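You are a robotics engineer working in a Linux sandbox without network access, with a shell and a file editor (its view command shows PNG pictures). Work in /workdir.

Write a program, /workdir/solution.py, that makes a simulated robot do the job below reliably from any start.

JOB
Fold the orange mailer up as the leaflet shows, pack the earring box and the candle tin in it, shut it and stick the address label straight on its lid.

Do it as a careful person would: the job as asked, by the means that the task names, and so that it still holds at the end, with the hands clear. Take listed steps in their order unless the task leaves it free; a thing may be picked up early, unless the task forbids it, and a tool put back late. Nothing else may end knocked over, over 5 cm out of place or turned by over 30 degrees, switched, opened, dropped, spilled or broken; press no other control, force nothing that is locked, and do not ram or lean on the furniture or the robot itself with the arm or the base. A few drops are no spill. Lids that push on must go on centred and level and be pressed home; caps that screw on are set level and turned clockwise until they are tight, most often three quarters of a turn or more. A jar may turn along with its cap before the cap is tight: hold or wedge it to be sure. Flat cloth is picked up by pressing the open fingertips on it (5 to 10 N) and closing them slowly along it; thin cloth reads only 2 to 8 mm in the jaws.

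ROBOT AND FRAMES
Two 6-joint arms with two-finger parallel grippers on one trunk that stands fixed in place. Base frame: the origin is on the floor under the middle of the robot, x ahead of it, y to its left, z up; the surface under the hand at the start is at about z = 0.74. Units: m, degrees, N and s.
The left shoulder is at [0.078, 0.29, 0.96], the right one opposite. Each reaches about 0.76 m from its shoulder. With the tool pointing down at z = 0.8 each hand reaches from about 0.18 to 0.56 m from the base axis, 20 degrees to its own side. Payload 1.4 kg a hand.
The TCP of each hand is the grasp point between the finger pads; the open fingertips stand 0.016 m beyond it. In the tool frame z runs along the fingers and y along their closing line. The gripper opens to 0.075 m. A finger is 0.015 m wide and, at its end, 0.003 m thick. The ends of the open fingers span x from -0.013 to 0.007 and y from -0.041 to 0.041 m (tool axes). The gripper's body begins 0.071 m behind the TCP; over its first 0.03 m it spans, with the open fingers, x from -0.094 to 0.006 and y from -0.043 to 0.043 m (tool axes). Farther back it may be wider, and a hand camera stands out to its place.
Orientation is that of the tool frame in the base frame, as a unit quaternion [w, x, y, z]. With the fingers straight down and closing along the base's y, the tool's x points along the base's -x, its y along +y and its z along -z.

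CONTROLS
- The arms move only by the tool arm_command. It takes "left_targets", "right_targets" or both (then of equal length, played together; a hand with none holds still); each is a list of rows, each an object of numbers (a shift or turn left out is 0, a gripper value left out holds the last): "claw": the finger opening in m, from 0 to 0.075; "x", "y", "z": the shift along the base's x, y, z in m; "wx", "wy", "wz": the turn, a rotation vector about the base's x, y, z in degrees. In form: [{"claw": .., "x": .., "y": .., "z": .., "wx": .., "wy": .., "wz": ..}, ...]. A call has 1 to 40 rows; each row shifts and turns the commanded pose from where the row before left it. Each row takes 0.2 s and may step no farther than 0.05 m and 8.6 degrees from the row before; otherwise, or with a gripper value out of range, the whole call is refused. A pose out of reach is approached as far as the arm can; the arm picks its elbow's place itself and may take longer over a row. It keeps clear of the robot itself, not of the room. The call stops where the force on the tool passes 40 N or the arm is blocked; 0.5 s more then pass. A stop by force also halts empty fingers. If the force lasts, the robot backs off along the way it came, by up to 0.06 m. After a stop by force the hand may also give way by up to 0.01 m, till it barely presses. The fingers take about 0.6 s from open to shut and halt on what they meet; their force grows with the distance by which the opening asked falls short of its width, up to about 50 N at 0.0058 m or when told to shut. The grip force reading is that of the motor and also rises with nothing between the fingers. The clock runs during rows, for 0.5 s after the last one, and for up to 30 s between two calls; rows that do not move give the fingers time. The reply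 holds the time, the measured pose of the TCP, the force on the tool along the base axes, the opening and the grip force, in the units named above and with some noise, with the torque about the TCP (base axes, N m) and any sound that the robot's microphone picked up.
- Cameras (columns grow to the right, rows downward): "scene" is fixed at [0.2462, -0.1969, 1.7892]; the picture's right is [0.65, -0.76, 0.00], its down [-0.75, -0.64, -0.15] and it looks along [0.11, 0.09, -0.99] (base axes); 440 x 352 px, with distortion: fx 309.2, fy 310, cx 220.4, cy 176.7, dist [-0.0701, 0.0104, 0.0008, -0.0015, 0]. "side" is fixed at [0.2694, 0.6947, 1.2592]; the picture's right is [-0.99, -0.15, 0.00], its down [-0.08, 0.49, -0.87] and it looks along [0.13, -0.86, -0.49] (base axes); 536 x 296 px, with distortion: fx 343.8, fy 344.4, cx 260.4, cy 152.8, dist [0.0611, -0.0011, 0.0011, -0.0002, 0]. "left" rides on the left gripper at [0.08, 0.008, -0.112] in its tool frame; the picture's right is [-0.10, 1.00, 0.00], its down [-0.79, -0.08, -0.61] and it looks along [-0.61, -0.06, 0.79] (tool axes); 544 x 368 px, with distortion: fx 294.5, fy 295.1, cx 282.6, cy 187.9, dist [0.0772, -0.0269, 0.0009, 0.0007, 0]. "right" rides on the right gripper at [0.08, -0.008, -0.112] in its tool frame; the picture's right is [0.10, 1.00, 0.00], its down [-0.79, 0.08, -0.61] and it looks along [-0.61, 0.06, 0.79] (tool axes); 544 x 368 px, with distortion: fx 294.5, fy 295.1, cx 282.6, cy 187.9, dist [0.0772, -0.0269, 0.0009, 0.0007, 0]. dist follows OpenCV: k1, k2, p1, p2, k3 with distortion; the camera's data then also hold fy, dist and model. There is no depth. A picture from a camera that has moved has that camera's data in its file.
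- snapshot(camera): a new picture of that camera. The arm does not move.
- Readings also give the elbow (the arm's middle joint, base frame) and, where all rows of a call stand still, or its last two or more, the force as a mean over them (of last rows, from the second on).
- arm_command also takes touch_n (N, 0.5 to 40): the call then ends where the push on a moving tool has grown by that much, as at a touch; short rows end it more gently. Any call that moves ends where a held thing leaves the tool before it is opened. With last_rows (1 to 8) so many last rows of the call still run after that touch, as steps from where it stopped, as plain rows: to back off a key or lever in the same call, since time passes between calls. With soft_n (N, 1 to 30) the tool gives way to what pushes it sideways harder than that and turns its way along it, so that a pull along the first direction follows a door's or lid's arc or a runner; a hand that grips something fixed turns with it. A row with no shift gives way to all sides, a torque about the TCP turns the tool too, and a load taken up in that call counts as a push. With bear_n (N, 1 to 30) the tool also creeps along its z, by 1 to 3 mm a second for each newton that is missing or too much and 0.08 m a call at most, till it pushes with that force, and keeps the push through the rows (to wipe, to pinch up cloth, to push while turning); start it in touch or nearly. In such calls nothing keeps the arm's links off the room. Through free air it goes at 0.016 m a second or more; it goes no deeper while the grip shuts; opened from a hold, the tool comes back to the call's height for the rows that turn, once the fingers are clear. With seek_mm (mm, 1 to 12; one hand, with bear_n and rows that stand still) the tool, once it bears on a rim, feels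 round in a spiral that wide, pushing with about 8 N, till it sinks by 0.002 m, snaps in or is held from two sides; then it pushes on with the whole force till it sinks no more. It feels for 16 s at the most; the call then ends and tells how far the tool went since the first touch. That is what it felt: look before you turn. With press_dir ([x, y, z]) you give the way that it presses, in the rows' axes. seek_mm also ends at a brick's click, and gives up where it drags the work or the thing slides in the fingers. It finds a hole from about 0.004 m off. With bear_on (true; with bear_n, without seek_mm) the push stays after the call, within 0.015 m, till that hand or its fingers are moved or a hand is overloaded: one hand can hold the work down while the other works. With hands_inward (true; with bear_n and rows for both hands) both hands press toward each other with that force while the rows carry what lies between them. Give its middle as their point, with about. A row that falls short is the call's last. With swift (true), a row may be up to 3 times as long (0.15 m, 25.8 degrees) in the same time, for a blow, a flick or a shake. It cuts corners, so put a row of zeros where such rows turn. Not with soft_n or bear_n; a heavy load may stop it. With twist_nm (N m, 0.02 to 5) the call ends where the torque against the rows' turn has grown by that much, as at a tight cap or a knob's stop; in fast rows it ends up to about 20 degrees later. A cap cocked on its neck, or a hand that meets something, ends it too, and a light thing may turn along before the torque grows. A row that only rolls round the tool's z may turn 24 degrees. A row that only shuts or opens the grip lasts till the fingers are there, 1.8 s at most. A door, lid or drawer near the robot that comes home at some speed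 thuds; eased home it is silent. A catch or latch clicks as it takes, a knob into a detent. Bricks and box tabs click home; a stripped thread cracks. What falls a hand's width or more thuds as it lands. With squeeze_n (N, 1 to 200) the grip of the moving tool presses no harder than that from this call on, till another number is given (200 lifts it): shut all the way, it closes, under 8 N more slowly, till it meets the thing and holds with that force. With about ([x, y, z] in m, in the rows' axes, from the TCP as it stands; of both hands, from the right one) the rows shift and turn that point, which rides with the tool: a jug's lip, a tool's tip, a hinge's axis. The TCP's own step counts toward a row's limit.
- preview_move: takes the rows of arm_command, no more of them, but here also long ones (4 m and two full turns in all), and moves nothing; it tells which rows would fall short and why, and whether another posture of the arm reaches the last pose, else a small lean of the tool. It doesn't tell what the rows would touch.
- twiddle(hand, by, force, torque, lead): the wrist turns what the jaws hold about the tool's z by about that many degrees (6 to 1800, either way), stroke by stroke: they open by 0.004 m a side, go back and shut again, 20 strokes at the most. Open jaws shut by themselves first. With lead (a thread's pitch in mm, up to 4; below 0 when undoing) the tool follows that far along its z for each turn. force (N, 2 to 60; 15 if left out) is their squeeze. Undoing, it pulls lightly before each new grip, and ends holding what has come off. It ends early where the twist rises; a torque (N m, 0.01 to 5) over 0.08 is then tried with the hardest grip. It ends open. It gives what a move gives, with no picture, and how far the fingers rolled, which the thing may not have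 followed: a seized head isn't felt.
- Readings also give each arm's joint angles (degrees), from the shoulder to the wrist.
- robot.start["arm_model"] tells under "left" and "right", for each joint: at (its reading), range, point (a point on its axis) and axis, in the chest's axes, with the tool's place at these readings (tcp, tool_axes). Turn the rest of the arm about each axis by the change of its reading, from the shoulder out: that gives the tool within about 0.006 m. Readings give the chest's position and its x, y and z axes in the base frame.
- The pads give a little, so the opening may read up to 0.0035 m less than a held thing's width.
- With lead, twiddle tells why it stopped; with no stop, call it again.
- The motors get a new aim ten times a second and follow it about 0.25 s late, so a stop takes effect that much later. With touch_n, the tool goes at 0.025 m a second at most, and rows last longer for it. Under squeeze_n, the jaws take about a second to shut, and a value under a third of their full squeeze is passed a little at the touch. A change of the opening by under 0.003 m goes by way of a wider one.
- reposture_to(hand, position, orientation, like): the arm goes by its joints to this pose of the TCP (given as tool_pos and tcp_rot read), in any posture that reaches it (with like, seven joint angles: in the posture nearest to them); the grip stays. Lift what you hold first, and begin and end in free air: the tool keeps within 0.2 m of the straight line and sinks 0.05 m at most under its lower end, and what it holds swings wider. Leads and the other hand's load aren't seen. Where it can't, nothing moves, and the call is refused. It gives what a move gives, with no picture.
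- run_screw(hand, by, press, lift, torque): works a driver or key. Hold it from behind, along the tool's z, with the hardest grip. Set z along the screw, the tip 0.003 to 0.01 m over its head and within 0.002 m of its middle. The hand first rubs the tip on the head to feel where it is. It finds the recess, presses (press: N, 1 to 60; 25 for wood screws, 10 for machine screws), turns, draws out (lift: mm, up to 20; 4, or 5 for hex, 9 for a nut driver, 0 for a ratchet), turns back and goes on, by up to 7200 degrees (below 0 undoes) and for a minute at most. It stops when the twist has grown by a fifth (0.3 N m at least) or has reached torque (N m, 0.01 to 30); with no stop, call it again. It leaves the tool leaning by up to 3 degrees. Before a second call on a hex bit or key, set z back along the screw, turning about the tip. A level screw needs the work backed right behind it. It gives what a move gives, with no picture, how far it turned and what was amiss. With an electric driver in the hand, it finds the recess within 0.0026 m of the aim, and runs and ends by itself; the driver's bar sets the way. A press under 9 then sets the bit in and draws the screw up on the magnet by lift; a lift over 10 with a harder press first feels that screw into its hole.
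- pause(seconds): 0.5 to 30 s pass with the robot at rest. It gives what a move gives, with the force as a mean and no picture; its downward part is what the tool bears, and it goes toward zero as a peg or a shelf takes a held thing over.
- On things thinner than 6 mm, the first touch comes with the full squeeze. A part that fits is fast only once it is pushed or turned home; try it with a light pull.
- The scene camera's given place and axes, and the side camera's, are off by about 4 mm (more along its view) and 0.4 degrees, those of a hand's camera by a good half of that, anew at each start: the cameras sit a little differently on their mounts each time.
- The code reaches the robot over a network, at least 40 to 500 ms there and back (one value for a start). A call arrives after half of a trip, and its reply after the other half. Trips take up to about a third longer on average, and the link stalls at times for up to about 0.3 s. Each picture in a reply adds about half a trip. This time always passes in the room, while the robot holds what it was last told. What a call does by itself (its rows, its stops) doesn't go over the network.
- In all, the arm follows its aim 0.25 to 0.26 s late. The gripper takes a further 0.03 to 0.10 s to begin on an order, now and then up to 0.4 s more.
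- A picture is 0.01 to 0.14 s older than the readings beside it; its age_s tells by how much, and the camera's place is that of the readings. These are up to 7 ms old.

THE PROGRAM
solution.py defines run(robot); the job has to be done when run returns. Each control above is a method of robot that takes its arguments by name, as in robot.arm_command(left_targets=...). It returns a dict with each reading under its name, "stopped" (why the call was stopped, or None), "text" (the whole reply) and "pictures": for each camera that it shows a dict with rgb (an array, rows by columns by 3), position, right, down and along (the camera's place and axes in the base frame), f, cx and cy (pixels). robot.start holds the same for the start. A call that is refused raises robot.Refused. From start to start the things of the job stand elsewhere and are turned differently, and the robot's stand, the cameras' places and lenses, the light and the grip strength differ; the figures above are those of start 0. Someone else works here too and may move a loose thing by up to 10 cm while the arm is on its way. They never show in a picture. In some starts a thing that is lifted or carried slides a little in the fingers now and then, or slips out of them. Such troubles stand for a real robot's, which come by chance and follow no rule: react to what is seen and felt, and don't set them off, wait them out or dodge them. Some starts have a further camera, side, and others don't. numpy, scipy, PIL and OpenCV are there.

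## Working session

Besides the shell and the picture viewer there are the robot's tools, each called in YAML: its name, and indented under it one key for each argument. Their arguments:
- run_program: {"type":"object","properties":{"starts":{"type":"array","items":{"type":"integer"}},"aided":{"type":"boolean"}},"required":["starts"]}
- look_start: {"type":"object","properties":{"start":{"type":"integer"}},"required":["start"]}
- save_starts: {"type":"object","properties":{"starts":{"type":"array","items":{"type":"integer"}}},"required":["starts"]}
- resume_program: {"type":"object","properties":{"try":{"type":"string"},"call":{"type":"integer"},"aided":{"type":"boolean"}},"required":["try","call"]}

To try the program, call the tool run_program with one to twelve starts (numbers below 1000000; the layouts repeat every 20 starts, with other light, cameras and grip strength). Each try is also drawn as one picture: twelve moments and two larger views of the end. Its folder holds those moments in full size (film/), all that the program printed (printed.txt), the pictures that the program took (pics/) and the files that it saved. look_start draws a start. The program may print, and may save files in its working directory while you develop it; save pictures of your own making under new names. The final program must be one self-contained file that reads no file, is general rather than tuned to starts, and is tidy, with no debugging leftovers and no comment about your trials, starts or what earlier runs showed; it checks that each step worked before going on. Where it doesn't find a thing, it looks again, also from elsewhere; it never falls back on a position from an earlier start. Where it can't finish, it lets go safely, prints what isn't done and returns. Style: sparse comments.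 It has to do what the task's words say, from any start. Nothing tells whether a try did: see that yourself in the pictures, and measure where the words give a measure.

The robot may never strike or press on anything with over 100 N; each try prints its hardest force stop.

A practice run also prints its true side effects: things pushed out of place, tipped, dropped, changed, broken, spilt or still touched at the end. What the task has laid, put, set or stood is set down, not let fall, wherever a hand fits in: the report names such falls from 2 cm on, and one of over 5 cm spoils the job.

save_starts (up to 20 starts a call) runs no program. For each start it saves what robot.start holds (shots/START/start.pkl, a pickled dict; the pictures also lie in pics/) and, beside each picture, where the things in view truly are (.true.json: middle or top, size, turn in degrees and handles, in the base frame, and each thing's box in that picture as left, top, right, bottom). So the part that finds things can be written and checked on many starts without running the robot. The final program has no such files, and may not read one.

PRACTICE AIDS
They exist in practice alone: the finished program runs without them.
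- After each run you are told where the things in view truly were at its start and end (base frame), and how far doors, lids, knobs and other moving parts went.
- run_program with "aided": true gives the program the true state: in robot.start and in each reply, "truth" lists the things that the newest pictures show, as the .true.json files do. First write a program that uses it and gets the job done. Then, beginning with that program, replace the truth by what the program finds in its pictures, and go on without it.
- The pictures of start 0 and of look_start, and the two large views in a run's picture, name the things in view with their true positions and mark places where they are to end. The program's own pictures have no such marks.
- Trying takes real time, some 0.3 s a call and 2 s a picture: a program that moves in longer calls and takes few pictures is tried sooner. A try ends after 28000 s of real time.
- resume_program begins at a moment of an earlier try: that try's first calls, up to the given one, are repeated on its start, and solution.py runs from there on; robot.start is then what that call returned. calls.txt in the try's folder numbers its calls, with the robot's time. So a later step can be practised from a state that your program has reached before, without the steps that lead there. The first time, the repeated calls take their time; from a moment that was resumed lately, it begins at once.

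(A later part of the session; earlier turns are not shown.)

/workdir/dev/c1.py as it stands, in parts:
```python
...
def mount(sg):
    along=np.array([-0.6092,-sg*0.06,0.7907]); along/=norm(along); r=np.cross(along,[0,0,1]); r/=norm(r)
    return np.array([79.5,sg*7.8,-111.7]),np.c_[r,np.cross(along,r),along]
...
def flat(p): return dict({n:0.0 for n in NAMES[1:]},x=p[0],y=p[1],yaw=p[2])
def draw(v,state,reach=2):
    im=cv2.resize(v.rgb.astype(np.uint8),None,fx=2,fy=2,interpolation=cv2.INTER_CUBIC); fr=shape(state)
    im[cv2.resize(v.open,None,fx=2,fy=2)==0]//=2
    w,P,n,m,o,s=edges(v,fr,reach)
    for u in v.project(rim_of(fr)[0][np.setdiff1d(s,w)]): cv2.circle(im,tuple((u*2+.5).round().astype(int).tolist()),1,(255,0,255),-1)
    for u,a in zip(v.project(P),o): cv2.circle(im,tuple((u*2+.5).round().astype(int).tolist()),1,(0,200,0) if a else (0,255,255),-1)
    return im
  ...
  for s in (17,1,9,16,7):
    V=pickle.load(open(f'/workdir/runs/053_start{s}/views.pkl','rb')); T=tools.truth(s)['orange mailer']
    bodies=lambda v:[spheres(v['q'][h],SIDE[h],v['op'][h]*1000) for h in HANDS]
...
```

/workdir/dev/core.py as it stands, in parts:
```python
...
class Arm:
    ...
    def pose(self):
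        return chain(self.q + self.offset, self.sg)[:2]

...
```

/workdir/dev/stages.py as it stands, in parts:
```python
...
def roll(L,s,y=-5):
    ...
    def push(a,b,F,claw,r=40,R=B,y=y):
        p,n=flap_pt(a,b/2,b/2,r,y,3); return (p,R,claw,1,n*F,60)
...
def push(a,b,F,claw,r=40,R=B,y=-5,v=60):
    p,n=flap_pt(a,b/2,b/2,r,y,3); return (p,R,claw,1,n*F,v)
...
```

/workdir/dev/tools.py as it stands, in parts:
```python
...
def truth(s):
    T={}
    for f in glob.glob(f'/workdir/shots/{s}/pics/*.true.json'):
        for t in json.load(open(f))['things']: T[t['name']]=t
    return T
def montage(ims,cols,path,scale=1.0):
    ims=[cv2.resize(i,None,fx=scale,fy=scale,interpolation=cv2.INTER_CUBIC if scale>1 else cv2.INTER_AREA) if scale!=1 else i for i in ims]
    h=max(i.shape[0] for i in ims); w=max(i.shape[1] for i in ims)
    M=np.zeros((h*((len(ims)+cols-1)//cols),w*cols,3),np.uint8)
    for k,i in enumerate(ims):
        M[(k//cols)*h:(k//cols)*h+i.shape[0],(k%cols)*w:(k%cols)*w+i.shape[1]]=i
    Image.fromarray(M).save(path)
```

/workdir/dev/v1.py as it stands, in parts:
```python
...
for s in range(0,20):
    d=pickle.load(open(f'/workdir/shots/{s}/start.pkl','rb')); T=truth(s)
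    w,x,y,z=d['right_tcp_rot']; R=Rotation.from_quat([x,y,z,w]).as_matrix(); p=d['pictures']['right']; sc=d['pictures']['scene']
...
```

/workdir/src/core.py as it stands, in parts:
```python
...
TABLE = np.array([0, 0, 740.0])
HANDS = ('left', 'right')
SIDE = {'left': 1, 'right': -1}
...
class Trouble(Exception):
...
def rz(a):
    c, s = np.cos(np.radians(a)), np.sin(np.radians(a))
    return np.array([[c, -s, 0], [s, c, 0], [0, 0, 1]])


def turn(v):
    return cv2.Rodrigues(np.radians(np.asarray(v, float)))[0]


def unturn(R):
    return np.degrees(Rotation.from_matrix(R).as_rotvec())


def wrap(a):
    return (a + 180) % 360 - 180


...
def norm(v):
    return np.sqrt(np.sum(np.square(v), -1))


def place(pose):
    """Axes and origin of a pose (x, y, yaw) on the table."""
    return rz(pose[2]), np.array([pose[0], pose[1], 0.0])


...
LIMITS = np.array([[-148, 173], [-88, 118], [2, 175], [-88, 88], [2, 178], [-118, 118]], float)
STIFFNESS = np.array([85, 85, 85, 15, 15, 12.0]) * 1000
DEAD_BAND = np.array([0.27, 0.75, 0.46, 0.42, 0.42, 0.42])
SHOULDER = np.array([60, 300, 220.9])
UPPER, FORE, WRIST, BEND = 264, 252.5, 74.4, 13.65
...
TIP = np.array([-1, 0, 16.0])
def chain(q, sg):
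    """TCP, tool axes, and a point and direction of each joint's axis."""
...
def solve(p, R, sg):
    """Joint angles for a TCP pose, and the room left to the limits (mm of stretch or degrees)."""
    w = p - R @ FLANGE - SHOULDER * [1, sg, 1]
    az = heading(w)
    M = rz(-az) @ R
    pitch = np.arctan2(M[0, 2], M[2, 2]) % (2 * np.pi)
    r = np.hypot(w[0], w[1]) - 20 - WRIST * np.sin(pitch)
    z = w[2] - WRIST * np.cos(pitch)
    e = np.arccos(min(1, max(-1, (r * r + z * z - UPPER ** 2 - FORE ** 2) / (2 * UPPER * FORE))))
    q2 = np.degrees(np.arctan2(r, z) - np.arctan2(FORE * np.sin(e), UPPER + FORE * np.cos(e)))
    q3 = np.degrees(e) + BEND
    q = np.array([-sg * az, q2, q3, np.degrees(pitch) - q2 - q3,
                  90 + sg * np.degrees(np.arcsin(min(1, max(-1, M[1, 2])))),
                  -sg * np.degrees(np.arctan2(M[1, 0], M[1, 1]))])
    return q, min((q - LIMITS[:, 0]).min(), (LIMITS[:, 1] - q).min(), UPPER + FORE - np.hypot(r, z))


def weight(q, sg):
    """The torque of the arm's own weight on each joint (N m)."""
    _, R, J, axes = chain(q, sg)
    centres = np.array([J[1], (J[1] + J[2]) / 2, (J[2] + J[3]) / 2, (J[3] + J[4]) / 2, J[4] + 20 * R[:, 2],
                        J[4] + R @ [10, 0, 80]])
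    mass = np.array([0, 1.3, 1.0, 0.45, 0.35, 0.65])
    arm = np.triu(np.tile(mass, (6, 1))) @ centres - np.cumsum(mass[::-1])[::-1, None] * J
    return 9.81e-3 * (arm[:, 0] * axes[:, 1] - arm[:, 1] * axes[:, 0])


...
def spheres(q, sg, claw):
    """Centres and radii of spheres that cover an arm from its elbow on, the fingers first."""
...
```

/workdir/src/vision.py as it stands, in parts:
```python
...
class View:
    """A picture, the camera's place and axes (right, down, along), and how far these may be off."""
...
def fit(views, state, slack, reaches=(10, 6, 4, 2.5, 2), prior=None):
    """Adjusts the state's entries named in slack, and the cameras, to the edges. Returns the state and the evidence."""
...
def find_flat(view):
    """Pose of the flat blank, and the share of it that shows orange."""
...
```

```bash
cd /workdir/dev; cat > c3.py <<'E'
from c1 import *
from scipy.optimize import minimize
D=pickle.load(open('cal.pkl','rb'))
def frames(q,sg):
    o=SHOULDER*[1,sg,1]; R=rz(-sg*q[0]); F=[(o,EYE)]
    for step,angle in (((20,0,0),q[1]),((0,0,UPPER),q[2]-BEND),((0,0,FORE),q[3]+BEND)):
        o=o+R@step; F.append((o,R)); R=R@ry(angle)
    o=o+WRIST*R[:,2]; F.append((o,R)); R=R@rx(-sg*(q[4]-90)); F.append((o,R)); return F
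def cols(r,off):
    sg=SIDE[r['h']]; q=r['q']+off; p,R,J,A=chain(q,sg); m,Rm=mount(sg); pc=p+R@m; w=weight(q,sg)
    rot=lambda a,o:np.r_[np.radians(np.cross(a,pc-o)),a]; tr=lambda a:np.r_[a,0,0,0]; C={}
    for j in range(6):
        c=rot(A[j],J[j]); C['off%d'%j]=c; C['flex%d'%j]=c*w[j]; C['drag%d'%j]=c*r['drag'][j]; C['sign%d'%j]=c*np.tanh(w[j]/[1,.3,.3,.1,.1,.05][j]); C['gain%d'%j]=c*(q[j]-[35,25,95,50,90,0][j])/60
    for j,(o,F) in enumerate(frames(q,sg)):
        for k in range(3):
            C['T%d%s'%(j,'xyz'[k])]=tr(F[:,k])
            if abs(F[:,k]@A[j])<.9: C['R%d%s'%(j,'xyz'[k])]=rot(F[:,k],o)
    for k in range(3): C['mT%d'%k]=tr(R@Rm[:,k]); C['mR%d'%k]=rot(R@Rm[:,k],pc)
    return C,np.r_[r['p']-pc,unturn(r['R']@(R@Rm).T)],p+R@TIP-pc,np.array([rot(A[j],J[j]) for j in range(6)]).T
S=[]
for s,(st,rec) in D.items():
    T=tools.truth(s)['orange mailer']; dy=wrap(T['yaw']-st['yaw'])
    for h in HANDS:
        R_=[r for r in rec if r['found']>90 and r['h']==h]; off=np.zeros(6)
        for it in range(3):
            Z=[cols(r,off) for r in R_]; names=list(Z[0][0]); X=np.vstack([np.array(list(z[0].values())).T for z in Z]); y=np.concatenate([z[1] for z in Z]); Jq=np.vstack([z[3] for z in Z])
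            W=np.tile([1,1,1,5,5,5],len(Z)); step=np.linalg.lstsq(Jq*W[:,None],y*W,rcond=None)[0]; y0=y+Jq@off; off=off+step
        o=np.array([st['x'],st['y'],0]); Bk=np.vstack([np.c_[np.r_[1,0,0,0,0,0],np.r_[0,1,0,0,0,0],np.r_[np.radians(np.cross([0,0,1],r['p']-o)),0,0,1]] for r in R_])
        Cm=[np.linalg.inv(r['H']+np.eye(7)*[0,0,0,0,0,0,6])[:6,:6] for r in R_]
        S.append(dict(s=s,h=h,X=X,y=y0+Bk[:,2]*dy*0.5,B=Bk,C=Cm,J=[z[3] for z in Z],lev=[z[2] for z in Z]))
from scipy.linalg import block_diag
n=len(names); Cs=[block_diag(*d['C']) for d in S]
def nll(t):
    v=np.exp(t[:n]); mu=t[n:2*n]; nz=np.exp(t[2*n:]); L=0; g=np.zeros(len(t))
    for d,C in zip(S,Cs):
        X=d['X']; Jb=block_diag(*d['J']); k=len(d['J']); K=X*v@X.T+d['B']*[.1,.1,.05]@d['B'].T+C*nz[6]+Jb*np.tile(nz[:6],k)@Jb.T
        Ki=np.linalg.inv(K); r=d['y']-X@mu; a=Ki@r; L+=0.5*(r@a+np.linalg.slogdet(K)[1]); M=Ki-np.outer(a,a)
        g[:n]+=0.5*v*((M@X)*X).sum(0); g[n:2*n]-=X.T@a; g[2*n:2*n+6]+=0.5*nz[:6]*((M@Jb)*Jb).sum(0).reshape(k,6).sum(0); g[-1]+=0.5*nz[6]*(M*C).sum()
    L+=0.5*(pm*mu**2).sum()+0.1*np.sqrt(v/sc**2).sum()*3; g[n:2*n]+=pm*mu; g[:n]+=0.15*np.sqrt(v/sc**2)
    return L,g
sc=np.array([2. if k[0]=='T' or k[:2]=='mT' or k[:3]=='off' else .3 for k in names]); pm=np.array([4. if k[:4] in('flex','drag','sign') or k[:2]=='mT' else 1e3 for k in names])/sc**2*.1
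z=minimize(nll,np.r_[2*np.log(sc*.7),np.zeros(n),np.log([.01]*6+[1])],jac=True,method='L-BFGS-B',options=dict(maxiter=1500)); t=z.x
print(z.fun); print('; '.join('%s %.2f±%.2f'%(k,m,np.exp(v/2)) for k,v,m,c in zip(names,t,t[n:],sc) if np.exp(v/2)>.05*c or abs(m)>.05*c)); print('noise',np.exp(t[2*n:]/2))
v=np.exp(t[:n]); mu=t[n:2*n]; nz=np.exp(t[2*n:])
for d,C in zip(S,Cs):
    X=d['X']; Jb=block_diag(*d['J']); k=len(d['J']); K=X*v@X.T+d['B']*[.1,.1,.05]@d['B'].T+C*nz[6]+Jb*np.tile(nz[:6],k)@Jb.T; Ki=np.linalg.inv(K); a=Ki@(d['y']-X@mu); x=mu+v*(X.T@a)
    E=[np.linalg.solve(Ki[6*i:6*i+6,6*i:6*i+6],a[6*i:6*i+6]) for i in range(k)]; E=np.array([e[:3]+np.cross(np.radians(e[3:]),l) for e,l in zip(E,d['lev'])])
    print(d['s'],d['h'][0],'loo tip',np.sqrt((E**2).mean(0)),' '.join('%s %.1f'%(k,a) for k,a,b,c in zip(names,x,v,sc) if b**.5>.25*c))
E
time python c3.py
```

```text
-160.0248639596732
off0 0.04±0.41; flex0 0.00±0.06; drag0 -0.15±0.00; sign0 0.00±0.06; off1 0.02±0.30; flex1 0.05±0.01; drag1 -0.06±0.00; sign1 0.13±0.08; flex2 0.03±0.00; drag2 -0.01±0.03; sign2 0.09±0.05; gain2 -0.02±0.00; off3 -0.00±2.52; flex3 0.38±0.00; drag3 0.00±0.02; sign3 0.13±0.00; gain3 0.02±0.01; off4 0.00±1.53; flex4 0.37±0.01; drag4 -0.04±0.02; sign4 0.10±0.00; off5 -0.02±2.06; flex5 0.02±0.05; drag5 -0.04±0.02; sign5 0.03±0.01; T0x 0.00±9.83; R0x -0.02±0.09; T0y -0.01±2.94; R0y -0.01±0.94; T0z -0.11±1.11; T1x -0.12±0.12; T1y 0.05±0.15; T1z -0.11±1.11; R1z -0.00±0.05; T2x -0.00±0.12; T2y 0.05±0.15; T2z -0.24±0.83; R2z 0.02±0.02; T3x 0.01±0.76; T3y 0.05±0.15; R3z -0.00±0.02; T4x 0.06±0.24; T4y 0.05±0.15; R4y -0.00±0.05; T4z 0.10±0.05; R4z 0.02±0.10; T5x 0.06±0.24; R5x -0.00±0.06; T5y 0.09±0.10; R5y -0.01±0.08; T5z 0.01±1.04; mT0 -0.57±0.57; mR0 -0.02±0.11; mT1 -0.55±0.63; mR1 -0.00±0.15; mT2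 1.81±2.07; mR2 -0.01±0.10
noise [0.03 0.04 0.   0.04 0.   0.   0.68]
17 l loo tip [0.68 0.81 0.55] sign1 0.1 off3 -2.1 off4 0.1 off5 1.0 T0x -8.3 R0x -0.1 T0y 0.9 R0y -1.1 T0z -0.0 T1z -0.0 T2z 0.1 T3x 0.1 R4z 0.0 R5y -0.0 T5z 0.6 mT0 -0.9 mR0 0.1 mT1 -0.5 mR1 -0.2 mT2 5.0 mR2 -0.1
17 r loo tip [0.81 0.56 0.78] sign1 0.2 off3 1.3 off4 -1.9 off5 -1.8 T0x 7.1 R0x -0.0 T0y -2.1 R0y -1.5 T0z -0.9 T1z -0.9 T2z -0.3 T3x 0.6 R4z 0.0 R5y -0.0 T5z 0.0 mT0 -1.5 mR0 -0.3 mT1 -0.2 mR1 -0.2 mT2 4.9 mR2 -0.0
1 l loo tip [0.64 0.63 0.74] sign1 0.1 off3 2.7 off4 1.6 off5 -0.2 T0x 11.0 R0x -0.0 T0y -2.4 R0y -0.6 T0z -0.6 T1z -0.6 T2z -0.7 T3x -0.2 R4z -0.0 R5y -0.0 T5z 0.6 mT0 -1.0 mR0 -0.0 mT1 -1.0 mR1 0.2 mT2 1.1 mR2 0.1
1 r loo tip [0.83 0.61 0.95] sign1 0.1 off3 3.1 off4 1.9 off5 -2.6 T0x 12.7 R0x -0.1 T0y 2.0 R0y -0.7 T0z -0.8 T1z -0.8 T2z -0.9 T3x -1.1 R4z 0.0 R5y -0.1 T5z -1.1 mT0 -0.0 mR0 -0.1 mT1 0.1 mR1 -0.1 mT2 1.9 mR2 -0.1
9 l loo tip [1.35 0.92 0.87] sign1 0.1 off3 -0.1 off4 0.0 off5 3.0 T0x 4.8 R0x -0.1 T0y 2.4 R0y -0.9 T0z -1.0 T1z -1.0 T2z -1.4 T3x 0.6 R4z -0.0 R5y 0.1 T5z -0.1 mT0 -0.6 mR0 -0.0 mT1 -0.9 mR1 0.0 mT2 -1.4 mR2 -0.0
9 r loo tip [1.27 0.71 1.35] sign1 0.1 off3 0.5 off4 2.3 off5 0.1 T0x 3.6 R0x 0.0 T0y 3.9 R0y -0.4 T0z -0.6 T1z -0.6 T2z -1.7 T3x -0.2 R4z 0.2 R5y 0.1 T5z -0.5 mT0 -0.5 mR0 -0.0 mT1 -0.3 mR1 -0.0 mT2 1.3 mR2 -0.0
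16 l loo tip [0.4  1.48 0.99] sign1 0.1 off3 -6.2 off4 0.2 off5 1.3 T0x -24.0 R0x 0.0 T0y -0.4 R0y -0.7 T0z 0.5 T1z 0.5 T2z -0.8 T3x -0.1 R4z -0.0 R5y -0.0 T5z -0.5 mT0 -0.7 mR0 0.0 mT1 -0.6 mR1 0.1 mT2 -0.6 mR2 0.1
16 r loo tip [0.69 0.52 0.81] sign1 0.1 off3 1.0 off4 -1.0 off5 -4.1 T0x 5.7 R0x 0.0 T0y 0.1 R0y -0.6 T0z 0.3 T1z 0.3 T2z -0.4 T3x -0.1 R4z 0.0 R5y 0.0 T5z 0.7 mT0 -0.1 mR0 0.1 mT1 -0.8 mR1 0.1 mT2 3.1 mR2 -0.0
7 l loo tip [0.67 0.45 0.43] sign1 0.2 off3 -1.3 off4 -0.3 off5 -1.0 T0x -5.5 R0x 0.0 T0y -1.8 R0y -1.4 T0z -0.1 T1z -0.1 T2z -0.6 T3x 0.6 R4z 0.1 R5y -0.1 T5z 1.3 mT0 -0.5 mR0 -0.1 mT1 -1.4 mR1 0.1 mT2 1.5 mR2 0.0
7 r loo tip [0.74 0.53 0.59] sign1 0.2 off3 0.6 off4 -2.8 off5 1.8 T0x 3.7 R0x -0.2 T0y -5.9 R0y -1.4 T0z -1.2 T1z -1.2 T2z 0.1 T3x 0.0 R4z 0.1 R5y -0.1 T5z -0.8 mT0 0.1 mR0 -0.0 mT1 -0.1 mR1 -0.0 mT2 2.0 mR2 -0.1
real	0m5.024s
user	0m8.822s
sys	0m0.154s
```

```bash
cd /workdir/src; python - <<'E'
s=open('core.py').read()
s=s.replace('''    """Joint angles for a TCP pose, and the room left to the limits (mm of stretch or degrees)."""''','''    """Joint angles for a TCP pose, and how much farther the arm could stretch."""''')
s=s.replace('''    return q, min((q - LIMITS[:, 0]).min(), (LIMITS[:, 1] - q).min(), UPPER + FORE - np.hypot(r, z))


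def weight(q, sg):
    """The torque of the arm's own weight on each joint (N m)."""
''','''    return q, UPPER + FORE - np.hypot(r, z)


def sag(q, sg):
    """How far the joints give under the arm's weight without the readings showing it."""
''')
s=s.replace('''    arm = np.triu(np.tile(mass, (6, 1))) @ centres - np.cumsum(mass[::-1])[::-1, None] * J
    return 9.81e-3 * (arm[:, 0] * axes[:, 1] - arm[:, 1] * axes[:, 0])
''','''    lever = BEYOND @ centres - BEYOND.sum(1)[:, None] * J
    torque = 9.81e-3 * (lever[:, 0] * axes[:, 1] - lever[:, 1] * axes[:, 0])
    return FLEX * torque + 0.11 * np.tanh(torque / [1, 0.3, 0.3, 0.1, 0.1, 0.5])
''').replace('''    mass = np.array([0, 1.3, 1.0, 0.45, 0.35, 0.65])
''','')
s=s.replace('''SHOULDER = ''','''PLAY = np.array([0.15, 0.06, 0, 0, 0.04, 0.04])
FLEX = np.array([0, 0.05, 0.03, 0.38, 0.37, 0.3])
BEYOND = np.triu(np.tile([0, 1.3, 1.0, 0.45, 0.35, 0.65], (6, 1)))
SHOULDER = ''')
s+='''

def stack(boxes):
    return [np.array(column) for column in zip(*boxes)]


def gap(body, boxes):
    """The least distance of the spheres from the boxes (stacked axes, centres, half sizes)."""
    centres, radii = body
    R, c, half = boxes
    return (norm(np.maximum(np.abs((centres - c[:, None]) @ R) - half[:, None], 0)) - radii).min()


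def apart(a, b):
    return (norm(a[0][:, None] - b[0]) - a[1][:, None] - b[1]).min()


def route(start, goal, room, margin):
    """Joint waypoints that keep room(q) over the margin, except close to the two ends."""
    lever = np.resize([7, 7, 5, 4, 3, 2.0], len(start))
    far = lambda a, b: norm((a - b) * lever)
    ends = [(q, room(q) - 3) for q in (start, goal)]

    def free(a, b):
        steps = np.linspace(a, b, int(far(a, b) / 12) + 2)[1:]
        return all(room(q) >= min([margin] + [r + 0.15 * far(q, e) for e, r in ends]) for q in steps)

    if free(start, goal):
        return [start, goal]
    if len(start) > 6:
        return None
    rng = np.random.default_rng(0)
    trees = [[[start]], [[goal]]]
    for k in range(1500):
        spread = 15 + k / 15
        aim = np.clip(start + rng.random() * (goal - start) + spread * rng.uniform(-1, 1, 6), *(LIMITS + [5, -5]).T)
        a = min(trees[k % 2], key=lambda path: far(path[-1], aim))
        q = a[-1] + (aim - a[-1]) * min(1, 80 / far(aim, a[-1]))
        again, stretch = solve(*chain(q, 1)[:2], 1)
        if stretch < 4 or np.abs(again - q).max() > 0.1 or not free(a[-1], q):
            continue
        trees[k % 2].append(a + [q])
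        b = min(trees[1 - k % 2], key=lambda path: far(path[-1], q))
        if free(q, b[-1]):
            path = (a + [q] + b[::-1])[::1 - 2 * (k % 2)]
            for _ in range(40):
                i, j = np.sort(rng.uniform(0, len(path) - 1, 2))
                u, v = (path[int(t)] + t % 1 * (path[int(t) + 1] - path[int(t)]) for t in (i, j))
                if int(j) > int(i) and free(u, v):
                    path = path[:int(i) + 1] + [u, v] + path[int(j) + 1:]
            return path
    return None


class Way:
    """A waypoint: a fingertip's place (finger +1 or -1, 0 for their middle) and the force it exerts."""

    def __init__(self, tip, R, claw, finger=0, force=(0, 0, 0), speed=150):
        self.tip, self.R, self.claw, self.finger, self.speed = np.asarray(tip, float), R, claw, finger, speed
        self.force = np.asarray(force, float)
        self.p = self.tip - R @ (TIP + [0, finger * claw / 2, 0])

    def but(self, **changes):
        """A copy with these changes and, unless one is given, no force."""
        return Way(**{'tip': self.tip, 'R': self.R, 'claw': self.claw, 'finger': self.finger, 'speed': self.speed, **changes})

    def moved(self, R, t):
        return self.but(tip=R @ self.tip + t, R=R @ self.R, force=R @ self.force)

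    def mirrored(self):
        flip = np.array([-1, 1, 1])
        return self.but(tip=flip * self.tip, R=flip[:, None] * self.R * [1, -1, 1], finger=-self.finger,
                        force=flip * self.force)


class Arm:
    """One arm. Its error holds the joints' offsets, the shift and turn of its base, and those of its camera."""

    def __init__(self, name, reply):
        self.name, self.sg = name, SIDE[name]
        self.bias, self.drag = np.zeros(6), np.zeros(6)
        self.correct(np.r_[np.zeros(10), -0.8, np.zeros(7)])
        self.read(reply)
        self.claw = self.opening
        self.lost = self.reset = False
        self.resync()

    def correct(self, error):
        self.error, self.offset, self.Rb = error, error[:6], turn(error[9:12])
        shoulder = SHOULDER * [1, self.sg, 1]
        self.tb = shoulder + error[6:9] - self.Rb @ shoulder
        along = np.array([-0.6092, -self.sg * 0.06, 0.7907])
        right = np.cross(along, [0, 0, 1])
        self.lens = np.array([79.5, self.sg * 7.8, -111.7]), np.c_[right, np.cross(along, right), along]
        self.lens = self.lens[0], self.lens[1] / norm(self.lens[1].T)

    def read(self, reply):
        w, x, y, z = reply[self.name + '_tcp_rot']
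        self.seen = 1000 * np.array(reply[self.name + '_tool_pos']) - TABLE, Rotation.from_quat([x, y, z, w]).as_matrix()
        self.q = solve(*self.seen, self.sg)[0]
        self.opening = 1000 * reply[self.name + '_opening']

    def resync(self):
        self.sent, self.aim, self.push = self.seen, self.q.copy(), np.zeros(3)
        self.drag = np.zeros(6)

    def forward(self, q):
        """The true pose of the TCP at these readings."""
        p, R = chain(q + self.offset + sag(q + self.offset, self.sg), self.sg)[:2]
        return self.Rb @ p + self.tb, self.Rb @ R

    def inverse(self, p, R, exact=True):
        """The readings for a true pose, and the room left to the limits (mm of stretch or degrees)."""
        q, stretch = solve((p - self.tb) @ self.Rb, self.Rb.T @ R, self.sg)
        q = q - self.offset - (sag(q - sag(q, self.sg), self.sg) if exact else 0)
        return q, min((q - LIMITS[:, 0]).min(), (LIMITS[:, 1] - q).min(), stretch)

    def body(self, q=None, claw=None):
        centres, radii = spheres((self.q if q is None else q) + self.offset, self.sg, self.claw if claw is None else claw)
        return centres @ self.Rb.T + self.tb, radii

    def camera(self, q, drag):
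        p, R = self.forward(q - PLAY * drag)
        Rc = R @ self.lens[1]
        return p + R @ self.lens[0] + Rc @ self.error[12:15], Rc @ turn(self.error[15:])

    def tip(self, finger=0):
        p, R = self.forward(self.q - PLAY * self.drag)
        return p + R @ (TIP + [0, finger * self.opening / 2, 0])

    def give(self, q, force):
        """Joint deflections that make the fingertip exert this force."""
        p, R, points, axes = chain(q, self.sg)
        return np.degrees(np.cross(axes, p + R @ TIP - points) @ force / STIFFNESS)

    def softness(self, q, direction):
        """How many mm the fingertip gives for each newton along this direction."""
        p, R, points, axes = chain(q, self.sg)
        return (np.cross(axes, p + R @ TIP - points) @ direction) ** 2 @ (1 / STIFFNESS)

    def steps(self, a, b):
        """How many rows the leg from state a to waypoint b needs."""
        p, R, force = a
        q = self.inverse(b.p, b.R, False)[0]
        sunk = norm(chain(q + self.give(q, b.force - force), self.sg)[0] - chain(q, self.sg)[0])
        spin = norm(unturn(b.R @ R.T))
        return int(np.ceil(max((norm(b.p - p) + sunk) / (0.2 * b.speed), spin / min(6.0, 1 + 0.045 * b.speed), 1) - 1e-6))

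    def row(self, p, R, force, claw):
        q = self.inverse(p, R)[0]
        if np.abs(q - self.aim).max() > 0.01:
            self.drag = np.clip(self.drag + (q - self.aim) / 0.08, -1, 1)
        self.aim, self.push, self.claw, self.reset = q, force, claw, False
        p, R = chain(q + self.drag * (DEAD_BAND + PLAY) - self.bias + self.give(q, force), self.sg)[:2]
        shift, spin = p - self.sent[0], unturn(R @ self.sent[1].T)
        scale = min(1, 49 / (norm(shift) + 1e-9), 8.5 / (norm(spin) + 1e-9))
        shift, spin = shift * scale, spin * scale
        self.sent = self.sent[0] + shift, turn(spin) @ self.sent[1]
        row = dict(zip(('x', 'y', 'z', 'wx', 'wy', 'wz'), map(float, np.r_[shift / 1000, spin])))
        return dict(row, claw=float(np.clip(claw / 1000, 0, 0.075)))


class Rig:
    def __init__(self, robot):
        self.robot = robot
        self.arms = {h: Arm(h, robot.start) for h in HANDS}
        self.text = ''

    def call(self, control, **arguments):
        reply = getattr(self.robot, control)(**arguments)
        if 'left_tool_pos' in reply:
            for arm in self.arms.values():
                arm.read(reply)
        self.text += reply['text']
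        return reply

    def move(self, paths, hold=0, **options):
        """Plays the hands' waypoints leg by leg together. Returns why it stopped early, or None."""
        arms = [self.arms[h] for h in paths]
        state = {a.name: (*a.forward(a.aim), a.push) for a in arms}
        plan = {a.name: [] for a in arms}
        for leg in range(max(map(len, paths.values()))):
            ways = {a.name: paths[a.name][min(leg, len(paths[a.name]) - 1)] for a in arms}
            n = max(a.steps(state[a.name], ways[a.name]) for a in arms)
            for a in arms:
                (p, R, force), w = state[a.name], ways[a.name]
                spin = unturn(w.R @ R.T)
                for t in np.arange(1, n + 1) / n:
                    plan[a.name].append((p + t * (w.p - p), turn(t * spin) @ R, force + t * (w.force - force), w.claw))
                state[a.name] = w.p, w.R, w.force
        return self.play({h: rows + rows[-1:] * hold for h, rows in plan.items()}, **options)

    def play(self, plan, carrying=False, **options):
        count, first = len(next(iter(plan.values()))), 0
        while first < count:
            part = {h: rows[first:first + 40] for h, rows in plan.items()}
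            for a in self.arms.values():
                # a stop takes the push off an idle hand too
                if a.reset and a.name not in plan and a.push.any():
                    part[a.name] = [(*a.forward(a.aim), a.push, a.claw)] * min(40, count - first)
            reply = self.call('arm_command', **options,
                              **{h + '_targets': [self.arms[h].row(*s) for s in rows] for h, rows in part.items()})
            stop = reply['stopped'] or ('out of reach' if 'out of reach' in reply['text'] else None)
            if not stop:
                first += 40
                continue
            for a in self.arms.values():
                if a.name in plan:
                    a.resync()
                    a.lost |= not reply['stopped']
                elif reply['stopped']:
                    a.sent, a.reset = a.seen, True
            row = re.search(r'row (\\d+)', stop)
            if carrying or 'left the tool' not in stop or not row:
                return stop
            first += max(int(row.group(1)) - 1, 1)
        return None

    def anchor(self, arm):
        """After a row out of reach the commanded pose is unknown; this sets it to the present one."""
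        p, R = arm.seen
        self.call('reposture_to', hand=arm.name, position=((p + TABLE) / 1000).tolist(),
                  orientation=np.roll(Rotation.from_matrix(R).as_quat(), 1).tolist())
        arm.resync()
        arm.sent, arm.lost = (p, R), False

    def travel(self, goals, boxes, margin=20, **options):
        """Takes the hands through free air to these waypoints, together where they can, else in the given order."""
        arms = [self.arms[h] for h in goals]
        ends = []
        for a in arms:
            if a.lost:
                self.anchor(a)
            q, room = a.inverse(goals[a.name].p, goals[a.name].R)
            if room < 0:
                raise Trouble(f'the {a.name} hand cannot reach {goals[a.name].tip.round()}')
            ends.append(q)
            a.bias *= 1 - min(0.7, np.abs(q - a.aim).max() / 60)
        idle = [a.body() for a in self.arms.values() if a not in arms]
        solids = stack(boxes)

        def room(q):
            moving = [a.body(joints, max(a.claw, goals[a.name].claw)) for a, joints in zip(arms, q.reshape(-1, 6))]
            return min([gap(body, solids) for body in moving] + [apart(*moving, *idle) - 12])

        path = route(np.concatenate([a.aim for a in arms]), np.concatenate(ends), room, margin)
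        if path is None and len(arms) > 1:
            for h in goals:
                self.travel({h: goals[h]}, boxes, margin, **options)
            return
        if path is None and margin > 8:
            return self.travel(goals, boxes, margin / 2, **options)
        if path is None:
            raise Trouble(f'no free way for the {arms[0].name} hand')
        fine = np.vstack([path[:1]] + [np.linspace(a, b, 12)[1:] for a, b in zip(path, path[1:])]).reshape(-1, len(arms), 6)
        cost = np.full(len(fine) - 1, 1e-6)
        for k, a in enumerate(arms):
            poses = [chain(q, a.sg)[:2] for q in fine[:, k]]
            cost = np.maximum(cost, [max(norm(p1 - p0) / 42, norm(unturn(R1 @ R0.T)) / 7.5)
                                     for (p0, R0), (p1, R1) in zip(poses, poses[1:])])
        clock = np.r_[0, np.cumsum(cost)]
        ticks = np.linspace(0, clock[-1], int(clock[-1]) + 2)[1:]
        plan = {}
        for k, a in enumerate(arms):
            joints = np.array([np.interp(ticks, clock, column) for column in fine[:, k].T]).T
            plan[a.name] = [(*a.forward(q), np.zeros(3), goals[a.name].claw) for q in joints]
        stop = self.play(plan, **options)
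        if stop:
            raise Trouble(f'a move through free air was stopped: {stop}')

    def settle(self, *hands, within=1.2):
        """Takes out what friction has left, for hands in free air."""
        for _ in range(2):
            rows = {}
            for a in map(self.arms.get, hands):
                p, R = a.forward(a.aim)
                if norm(p + R @ TIP - a.tip()) < within:
                    continue
                miss = a.aim - a.q + PLAY * a.drag
                way = np.where(np.abs(a.drag) > 0.99, a.drag, np.sign(miss))
                a.bias = np.clip(a.bias - np.where(way == a.drag, miss, 0), -1.5, 1.5)
                # a joint that has overshot goes back and comes again from the same side
                a.drag = np.where(miss * way < -0.08, -1.3 * way, way)
                rows[a.name + '_targets'] = [a.row(p, R, a.push, a.claw) for _ in range(2)]
                a.drag = way
                rows[a.name + '_targets'] += [a.row(p, R, a.push, a.claw) for _ in range(2)]
            if not rows:
                return
            self.call('arm_command', **rows)
'''
open('core.py','w').write(s)
s=open('vision.py').read()
s+='''

# ---------------------------------------------------------------- calibration

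ERROR_MEAN = np.array([0] * 10 + [-0.8, 0, -0.5, -0.5, 1.8, 0, 0, 0])
ERROR_SPREAD = np.array([0.3, 0.35, 0.2, 2.6, 1.8, 2.2, 10, 4, 2, 0.12, 0.6, 0.4, 0.8, 0.8, 2.3, 0.13, 0.15, 0.12])


def camera_of(picture):
    u, _, v = np.linalg.svd(np.c_[picture['right'], picture['down'], picture['along']])
    return 1000 * np.array(picture['position']) - TABLE, u @ v


def joints_of(arm, picture):
    """The arm's readings when it took this picture."""
    p, R = camera_of(picture)
    R = R @ arm.lens[1].T
    return solve(p - R @ arm.lens[0], R, arm.sg)[0]


def calibrate(arms, sights, pose):
    """Finds the arms' errors from camera poses fitted to the blank at this pose. Returns its better pose and the misfit."""
    def misfit(x):
        for arm, error in zip(arms, x[3:].reshape(2, -1)):
            arm.correct(ERROR_MEAN + error * ERROR_SPREAD)
        R, t = place(pose + x[:3] * [6, 6, 0.5])
        R = R @ rz(-pose[2])
        rest = [x]
        for arm, q, drag, view, weight in sights:
            p, Rc = arm.camera(q, drag)
            rest.append(weight @ np.r_[p - R @ (view.p - place(pose)[1]) - t, unturn(Rc @ (R @ view.R).T)])
        return np.concatenate(rest)

    start = np.concatenate([np.zeros(3)] + [(a.error - ERROR_MEAN) / ERROR_SPREAD for a in arms])
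    x = least_squares(misfit, start, loss='soft_l1', f_scale=2.5, ftol=1e-3, max_nfev=12).x
    return pose + x[:3] * [6, 6, 0.5], np.sqrt(np.mean(misfit(x)[len(x):] ** 2))


def weight_of(evidence):
    """The weight of a fitted camera pose, allowing for the arm's play."""
    doubt = np.linalg.inv(evidence['information'] + np.diag([1e-4] * 6 + [6]))[:6, :6]
    return np.linalg.cholesky(np.linalg.inv(0.5 * doubt + np.diag([0.35] * 3 + [0.06] * 3) ** 2)).T
'''
open('vision.py','w').write(s)
E
cd ../dev; cat > c4.py <<'E'
from c1 import *
keep={}
for s in (17,1,9,16,7):
    V=pickle.load(open(f'/workdir/runs/053_start{s}/views.pkl','rb')); st0=pickle.load(open(f'/workdir/shots/{s}/start.pkl','rb'))
    arms={h:Arm(h,st0) for h in HANDS}
    bodies=lambda v:[arms[h].body(v['q'][h],v['op'][h]*1000) for h in HANDS]
    sc=View(V[0]['pic'],*camera_of(V[0]['pic']),bodies(V[0]),(0.01,0.001)); st,ev=fit([sc],flat(find_flat(sc)[0]),dict(x=20,y=20,yaw=10)); pose=np.array([st[k] for k in('x','y','yaw')]); S=[]
    for v in V[1:]:
        a=arms[v['cam']]; q=joints_of(a,v['pic']); w=View(v['pic'],*a.camera(q,v['drag'][a.name]),bodies(v),(25,5))
        _,ev=fit([w],st,{},(30,22,15,10,6,4,2.5,2,2)); f,n=sum(ev['found'].values()),sum(ev['sought'].values())
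        if f>90 and f>0.7*n: S.append((a,q,v['drag'][a.name],w,weight_of(ev)))
        else: print('   drop',f,n)
    for sub in (S[::2],S[1::2],S):
        t0=time.time(); p2,mis=calibrate(list(arms.values()),sub,pose); R,t=place(p2); R=R@rz(-pose[2]); E=[]
        for x in S:
            if len(sub)<len(S) and any(x is y for y in sub): continue
            a,q,d,w,_=x; p,Rc=a.camera(q,d); e=p-R@(w.p-place(pose)[1])-t; E.append(e+np.cross(np.radians(unturn(Rc@(R@w.R).T)),a.forward(q)[0]-p))
        print(s,len(sub),'mis %.2f t %.1f'%(mis,time.time()-t0),p2,tools.truth(s)['orange mailer']['centre'],'tip',np.sqrt((np.array(E)**2).mean(0)))
    for a in arms.values(): print('    ',a.error)
    sc.slack=np.repeat([5,.4],3); fit([sc],flat(p2),{},(15,8,4,2.5,2)); keep[s]=({h:a.error for h,a in arms.items()},sc.p,sc.R,p2)
pickle.dump(keep,open('err.pkl','wb'))
E
python c4.py
```

```text
   drop 0 0
17 10 mis 0.50 t 1.0 [373.5  -10.57 -97.12] [0.376, -0.01, 0.741] tip [0.78 0.65 0.8 ]
17 9 mis 0.55 t 0.7 [373.63 -10.57 -97.09] [0.376, -0.01, 0.741] tip [0.72 0.7  0.63]
17 19 mis 0.57 t 1.5 [373.62 -10.69 -97.06] [0.376, -0.01, 0.741] tip [0.56 0.51 0.58]
     [ -0.     0.09  -0.01  -2.1    0.14   0.9  -10.93   0.4   -0.04  -0.07  -1.08  -0.01  -0.97  -0.86   5.59   0.07  -0.2   -0.06]
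     [-0.15  0.57  0.09  1.12 -1.95 -1.76  3.47 -2.89 -1.64 -0.01 -1.51 -0.27 -1.71 -0.46  5.63 -0.28 -0.16 -0.02]
   drop 23 27
1 10 mis 0.69 t 1.0 [516.81  16.52  37.72] [0.514, 0.015, 0.741] tip [0.83 0.83 1.02]
1 9 mis 0.73 t 0.9 [516.79  16.23  37.83] [0.514, 0.015, 0.741] tip [0.89 0.71 1.09]
1 19 mis 0.75 t 1.3 [516.58  16.38  37.77] [0.514, 0.015, 0.741] tip [0.55 0.55 0.73]
     [ 0.21 -0.14 -0.08  2.88  1.63 -0.26 13.48  0.   -1.87 -0.07 -0.63 -0.39 -1.07 -1.42  1.91 -0.01  0.17  0.12]
     [ 0.25  0.26 -0.37  3.32  1.8  -2.5  15.28  1.87 -1.16 -0.12 -0.7   0.46  0.21  0.55  1.59 -0.08 -0.04 -0.07]
   drop 0 0
9 10 mis 1.04 t 0.8 [ 496.23 -193.5    43.24] [0.498, -0.19, 0.741] tip [1.47 0.99 1.44]
9 9 mis 0.87 t 0.7 [ 496.64 -193.2    43.05] [0.498, -0.19, 0.741] tip [2.07 1.21 1.47]
9 19 mis 1.14 t 1.1 [ 496.46 -193.1    43.09] [0.498, -0.19, 0.741] tip [1.26 0.66 1.01]
     [ 0.09 -0.31  0.07  0.19  0.08  3.    2.83  1.   -3.72 -0.09 -0.78 -0.17 -0.55 -1.23 -0.4  -0.01  0.02  0.  ]
     [ 0.14 -0.39 -0.18  0.77  2.19  0.21  0.82  0.99 -2.61 -0.02 -0.54  0.24 -0.64 -0.43  1.95 -0.03 -0.05 -0.01]
   drop 2 13
   drop 48 332
   drop 68 73
   drop 140 202
16 8 mis 0.47 t 0.8 [364.96  61.29 116.77] [0.362, 0.062, 0.741] tip [0.97 1.06 0.76]
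16 8 mis 0.54 t 0.6 [365.2   62.62 116.69] [0.362, 0.062, 0.741] tip [0.88 0.94 0.95]
16 16 mis 0.74 t 0.8 [365.24  62.06 116.69] [0.362, 0.062, 0.741] tip [0.55 0.54 0.61]
     [ -0.07  -0.11  -0.21  -6.09   0.1    1.2  -21.97  -0.35   1.54   0.06  -0.81   0.12  -0.51  -0.62  -0.05   0.02   0.18   0.08]
     [-0.15 -0.02 -0.    1.09 -1.   -4.06  7.38  1.48 -0.09  0.06 -0.66 -0.28  0.03 -1.16  3.63  0.15  0.08 -0.01]
   drop 0 0
7 10 mis 0.73 t 1.0 [344.32 -32.47 -99.17] [0.339, -0.036, 0.741] tip [0.49 0.66 0.58]
7 9 mis 0.41 t 0.5 [344.19 -32.68 -99.28] [0.339, -0.036, 0.741] tip [1.26 0.5  0.73]
7 19 mis 0.65 t 1.2 [344.24 -32.6  -99.23] [0.339, -0.036, 0.741] tip [0.61 0.52 0.39]
     [-0.09  0.36  0.09 -1.39 -0.28 -1.01 -1.35  1.82 -0.88  0.01 -1.42  0.16 -0.48 -2.57  3.11 -0.09  0.09  0.04]
     [-0.18  0.23 -0.04  0.55 -2.82  1.89  8.46 -2.55 -1.97 -0.23 -1.28 -0.36  0.29  0.12  1.89 -0.06 -0.03 -0.06]
```

```bash
cd /workdir/dev; cat > c5.py <<'E'
from c1 import *
import glob
TRUE={'front wall':'front','back wall':'back','lid':'lid','tuck flap':'flap',**{a+' '+b:c+d for a,d in(('right','+'),('left','-')) for b,c in(('front ear','front ear'),('back ear','back ear'),('outer wall','outer'),('wall top','top'),('inner wall','inner'),('lid wing','wing'))}}
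def build():
    out=[]
    for r in range(39,53):
        try: log=pickle.load(open(glob.glob('/workdir/runs/%03d_*/log.pkl'%r)[0],'rb'))
        except Exception as e: print(r,e); continue
        known={}; group=[]
        for c,rep,q,op in log+[('end',{},0,0)]:
            if c!='snapshot' and group:
                if 'orange mailer' in known: out.append((r,dict(known),group))
                group=[]
            known.update({t['name']:t for t in rep.get('truth',[])})
            if c=='snapshot': (cam,pic),=rep['pictures'].items(); group.append((cam,pic,q,op))
    pickle.dump(out,open('folded.pkl','wb'))
def true_state(K):
    m=K['orange mailer']; st=flat((m['centre'][0]*1000-2.4,m['centre'][1]*1000-0.7,m['yaw']))
    st.update({v:K['orange mailer '+k]['now'] for k,v in TRUE.items() if 'orange mailer '+k in K}); return st
def ab(n): return ''.join(w[0] for w in n.split())+(n[-1] if n[-1] in '+-' else n[1] if n in('flap',) else '')
if __name__=='__main__':
    if not glob.glob('folded.pkl'): build()
    G=pickle.load(open('folded.pkl','rb')); err,sp,sR,_=pickle.load(open('err.pkl','rb'))[17]; st0=pickle.load(open('/workdir/shots/17/start.pkl','rb'))
    arms={h:Arm(h,st0) for h in HANDS}
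    for h in HANDS: arms[h].correct(err[h])
    ims=[]; rng=np.random.default_rng(0); show=list(map(int,sys.argv[1:]))
    for i,(r,K,group) in enumerate(G):
        if K['orange mailer']['tilt']>3 or (show and i not in show): continue
        T=true_state(K); V=[]
        for cam,pic,q,op in group:
            B=[arms[h].body(q[h],op[h]*1000) for h in HANDS]
            if cam=='scene': V.append(View(pic,sp,sR,B,(0.5,0.03)))
            elif cam!='side': V.append(View(pic,*arms[cam].camera(joints_of(arms[cam],pic),0),B,(0.7,0.12)))
        if not V: continue
        sl=dict(x=6,y=6,yaw=3,**{n:(8 if T[n]>5 else 1) for n in NAMES[1:]}); S={k:T[k]+rng.normal()*sl[k]*.6 for k in sl}; t0=time.time()
        st,ev=fit(V,S,sl,(14,10,6,4,2.5,2))
        print(i,r,''.join(g[0][0] for g in group if g[0]!='side'),sum(ev['found'].values()),sum(ev['sought'].values()),' '.join('%s %.1f(%.1f)'%(k,st[k]-T[k],ev['spread'][k]) for k in('x','y','yaw')),'|',' '.join('%s%.0f:%+.0f(%.0f)'%(ab(k),T[k],st[k]-T[k],ev['spread'][k]) for k in NAMES[1:] if T[k]>5 and ev['spread'][k]<4))
        ims+=[draw(v,st)[::-1,::-1] for v in V]
    if show: tools.montage(ims,2,'/workdir/v/a.png',0.8)
E
python c5.py
```

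```text
0 39 r 72 101 x -0.3(1.1) y 0.0(1.2) yaw 0.2(0.5) | f90:-2(1) o+90:+1(2) fe+90:-3(2)
1 39 r 75 90 x -1.1(1.1) y 0.1(0.9) yaw -0.1(0.5) | f82:-2(1) o+90:-1(2)
2 39 r 70 83 x 2.0(1.0) y 0.5(1.6) yaw 0.2(0.5) | f76:-1(1) b65:-0(3) o+90:-0(3)
4 40 r 103 112 x 2.2(1.6) y 0.2(2.0) yaw -0.9(0.6) | f59:-1(1) b71:-0(1)
5 40 lr 291 321 x 0.9(0.9) y 2.0(1.3) yaw 0.2(0.1) | f89:-0(1) b73:-0(1)
6 40 r 185 208 x 1.6(1.0) y 0.2(1.0) yaw -0.0(0.2) | b67:-0(1) be+89:-2(3)
7 40 r 89 109 x -0.9(1.0) y 1.1(0.9) yaw 0.0(0.4) | f90:-1(1) b67:+0(2) o+90:+5(2)
8 40 r 130 145 x -0.1(1.1) y 0.4(1.1) yaw -0.1(0.3) | f90:-1(1) b66:+1(1) o+52:+1(1) fe+91:+0(4)
9 41 r 132 151 x 0.6(1.0) y 0.0(1.2) yaw 0.4(0.2) | b81:-0(1)
10 41 r 105 124 x -0.4(1.0) y 1.5(0.9) yaw 0.4(0.4) | f90:-1(1) b78:-0(3) o+90:+3(2) fe+90:-5(1)
11 41 r 116 135 x -0.2(1.1) y 1.2(1.2) yaw 0.5(0.4) | f90:-0(1) b79:-1(1) o+51:+0(1) fe+90:-2(4) be+87:-1(2)
12 43 r 242 370 x 1.9(1.0) y -1.0(1.2) yaw 0.6(0.2) | f89:+3(1) b67:+0(1) o+34:-1(1)
13 43 r 167 285 x 0.7(1.1) y 1.2(1.5) yaw 0.8(0.2) | f89:+3(1) b81:-0(1) o+34:-0(1)
14 43 r 80 100 x -0.4(1.0) y 2.3(0.9) yaw 0.3(0.5) | f90:-1(1) b82:+1(3) o+90:+3(2) be+90:-4(2)
15 43 r 106 121 x 0.8(1.4) y 1.4(1.2) yaw 0.3(0.4) | f90:-1(1) b82:-1(1) o+51:+0(1)
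16 44 r 66 82 x 0.1(1.1) y 0.4(1.0) yaw -0.2(0.6) | f90:-2(3) b82:+1(3) o+90:+6(3)
17 44 r 66 92 x -3.5(1.1) y 1.2(0.9) yaw 0.1(0.5) | f90:-4(2) b82:+2(4) o+90:+3(2)
18 45 rl 253 285 x 1.2(0.7) y 0.5(0.8) yaw -0.2(0.2) | f87:-0(0) b82:+0(1) o+90:-0(1)
19 45 l 180 211 x 2.7(1.1) y 1.3(1.0) yaw 0.3(0.2) | f90:-1(1) b82:-0(1) o+90:+1(2)
20 45 l 129 275 x 3.4(1.4) y 0.9(1.6) yaw 0.6(0.3) | b82:+0(1) o+90:+2(3) o-34:-3(1)
21 45 l 225 317 x 3.4(1.0) y 1.5(1.6) yaw 0.5(0.2) | b88:+0(1) o+90:+1(3) o-34:-0(1)
22 45 l 92 112 x 0.6(1.5) y 0.1(1.1) yaw 0.3(0.4) | f91:-1(2) b88:+2(1) o-90:+1(1) fe-90:-5(1)
23 46 s 277 337 x 3.9(1.3) y 1.0(1.5) yaw 0.4(0.4) | f90:-2(2) b84:+1(1) o+90:+1(2) o-90:-4(1) fe-89:-4(3)
24 46 l 171 241 x -1.0(1.0) y -1.6(1.1) yaw 0.2(0.3) | f90:+7(1) b84:+0(1) o+90:+0(2) o-90:-0(2)
25 46 l 205 243 x 0.1(1.0) y -0.9(1.5) yaw 0.2(0.2) | f90:+3(1) b84:+0(1) o+90:+5(3) o-90:+1(3)
26 46 s 418 466 x 0.7(1.1) y 0.1(1.0) yaw -1.1(0.3) | f90:-0(1) b84:-2(1) o+90:+2(2) o-90:+0(3) fe-89:-3(3) be-89:-6(3)
27 46 r 213 251 x 2.2(1.0) y -0.1(1.0) yaw 0.4(0.2) | f90:-1(1) b84:-0(1) l5:+1(2) o+90:-0(1) o-90:-0(1)
28 46 r 68 121 x 2.6(1.8) y -0.5(1.1) yaw 0.2(0.9) | b86:+7(1) o+90:-0(2) w+26:-7(2) o-90:+1(3)
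29 46 l 111 127 x 2.7(1.8) y 1.2(1.2) yaw -0.3(0.3) | f90:-1(1) b88:+0(1) fl79:-2(3) o-90:-0(2)
30 47 s 189 393 x 0.7(2.8) y 1.7(1.4) yaw 0.2(0.6) | f90:+1(3) o+90:-0(2) o-90:-2(1) fe-89:-2(3)
31 47 l 160 206 x -0.7(1.1) y -0.6(1.1) yaw 0.5(0.3) | f90:-0(1) b84:-1(1) o+90:+0(1) o-90:-0(1)
32 47 sl 432 525 x 3.0(0.7) y 0.4(0.8) yaw 0.5(0.3) | f90:-1(1) b84:-0(1) o+90:+2(1) be+89:-6(3) o-90:-3(1) fe-89:-3(3) be-89:-4(3)
33 47 l 194 227 x -1.0(0.9) y -0.6(1.0) yaw 0.4(0.3) | f90:-0(1) b84:-1(1) o+90:+0(1) o-90:+0(1) be-89:-10(1)
34 47 s 258 322 x 3.5(1.3) y 1.2(1.5) yaw 0.5(0.4) | f90:-2(2) b84:+1(1) o+90:-0(2) o-90:-2(1) fe-89:-3(3) be-89:-4(3)
35 47 r 85 109 x -1.3(2.9) y -1.7(1.0) yaw 0.4(0.5) | b84:-1(1) o+90:-0(1) be+89:-9(1) w+61:+1(1)
36 48 s 104 348 x 6.2(2.7) y 1.6(1.6) yaw 0.9(0.9) | o+90:-0(2) o-90:-3(1)
37 48 r 164 219 x 1.7(1.2) y -0.3(1.2) yaw -0.1(0.3) | f90:+5(1) b85:-4(2) o+90:+2(1) be+89:-10(2)
38 48 r 109 143 x 0.4(2.8) y -1.5(1.0) yaw 0.8(0.4) | b85:-0(2) o+90:-0(1) fe+89:-5(1) w+103:-1(2)
39 48 l 167 217 x 5.2(1.2) y 1.4(1.2) yaw 0.2(0.3) | f90:-3(1) b89:+1(1) fl39:+3(3) o-90:-2(2)
40 48 l 108 166 x 3.6(2.9) y 1.4(1.1) yaw 0.2(0.7) | b88:+1(2) fl39:+0(2) o-90:+0(1) be-89:-8(1) w-103:-0(1)
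42 49 l 99 225 x 15.9(1.1) y 4.7(1.2) yaw 2.3(0.4) | f90:-14(1) b88:+12(1)
43 50 l 67 148 x 6.2(4.7) y 2.3(1.5) yaw -0.1(1.2) | b84:+3(2) fl69:-1(2) o-90:-8(2) w-95:-1(2)
44 50 l 127 137 x -3.5(3.2) y -2.7(2.6) yaw -0.4(0.3) | f84:+3(3) b87:-5(3) o+90:-3(3)
46 51 r 39 66 x -4.9(4.7) y -1.6(1.7) yaw 0.1(0.8) | 
47 51 r 9 9 x -0.1(5.9) y -0.7(2.6) yaw -1.9(2.9) | 
48 51 r 9 9 x 2.5(5.9) y -1.8(2.7) yaw 0.0(2.9) | 
49 51 r 0 0 x -1.7(6.0) y -1.5(6.0) yaw -0.3(3.0) | 
50 51 r 0 0 x -3.5(6.0) y -6.8(6.0) yaw -1.2(3.0) | 
51 51 r 0 0 x -1.7(6.0) y 1.0(6.0) yaw -1.0(3.0) | 
52 51 rl 224 257 x 1.5(1.2) y 1.1(1.1) yaw -0.0(0.2) | f84:+0(1) b87:-0(1) fl83:-4(4) o+90:-1(2) o-90:+1(2) be-89:-10(2)
53 52 l 110 135 x 0.5(1.7) y -0.1(1.6) yaw 0.1(0.3) | f84:+1(2) b87:-0(2) o+90:-2(3)
54 52 l 154 213 x 0.7(1.7) y -0.0(1.6) yaw 0.1(0.2) | f84:+1(2) b87:-0(2) l96:-9(2) o+90:-2(3)
55 52 l 159 196 x 1.4(1.7) y -0.2(1.6) yaw 0.2(0.2) | f84:+0(2) b87:+0(2) l96:-9(1) o+90:-0(3)
56 52 l 91 113 x 1.1(1.9) y -1.4(2.2) yaw -0.1(0.3) | f84:+0(2) b87:+0(2) o+90:-2(3)
57 52 l 95 108 x 2.8(1.1) y 2.0(3.4) yaw -0.5(0.4) | f84:-3(2) b87:+4(1) o+90:+4(4) o-90:+9(4)
58 52 l 93 102 x 1.4(1.2) y 5.6(3.8) yaw -0.7(0.5) | f84:-0(2) b87:+4(1)
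59 52 l 101 139 x 4.2(0.9) y -7.3(2.0) yaw -0.6(0.3) | f84:-1(2) b87:+6(2) l96:-10(1) o+90:+7(3)
60 52 l 110 130 x 4.2(1.1) y -7.2(3.6) yaw -0.7(0.4) | f84:+2(2) b87:+4(1) o+90:+11(2)
61 52 l 104 120 x 0.8(3.9) y -1.6(3.6) yaw -0.2(0.3) | b87:+0(4) o+90:+1(3)
```

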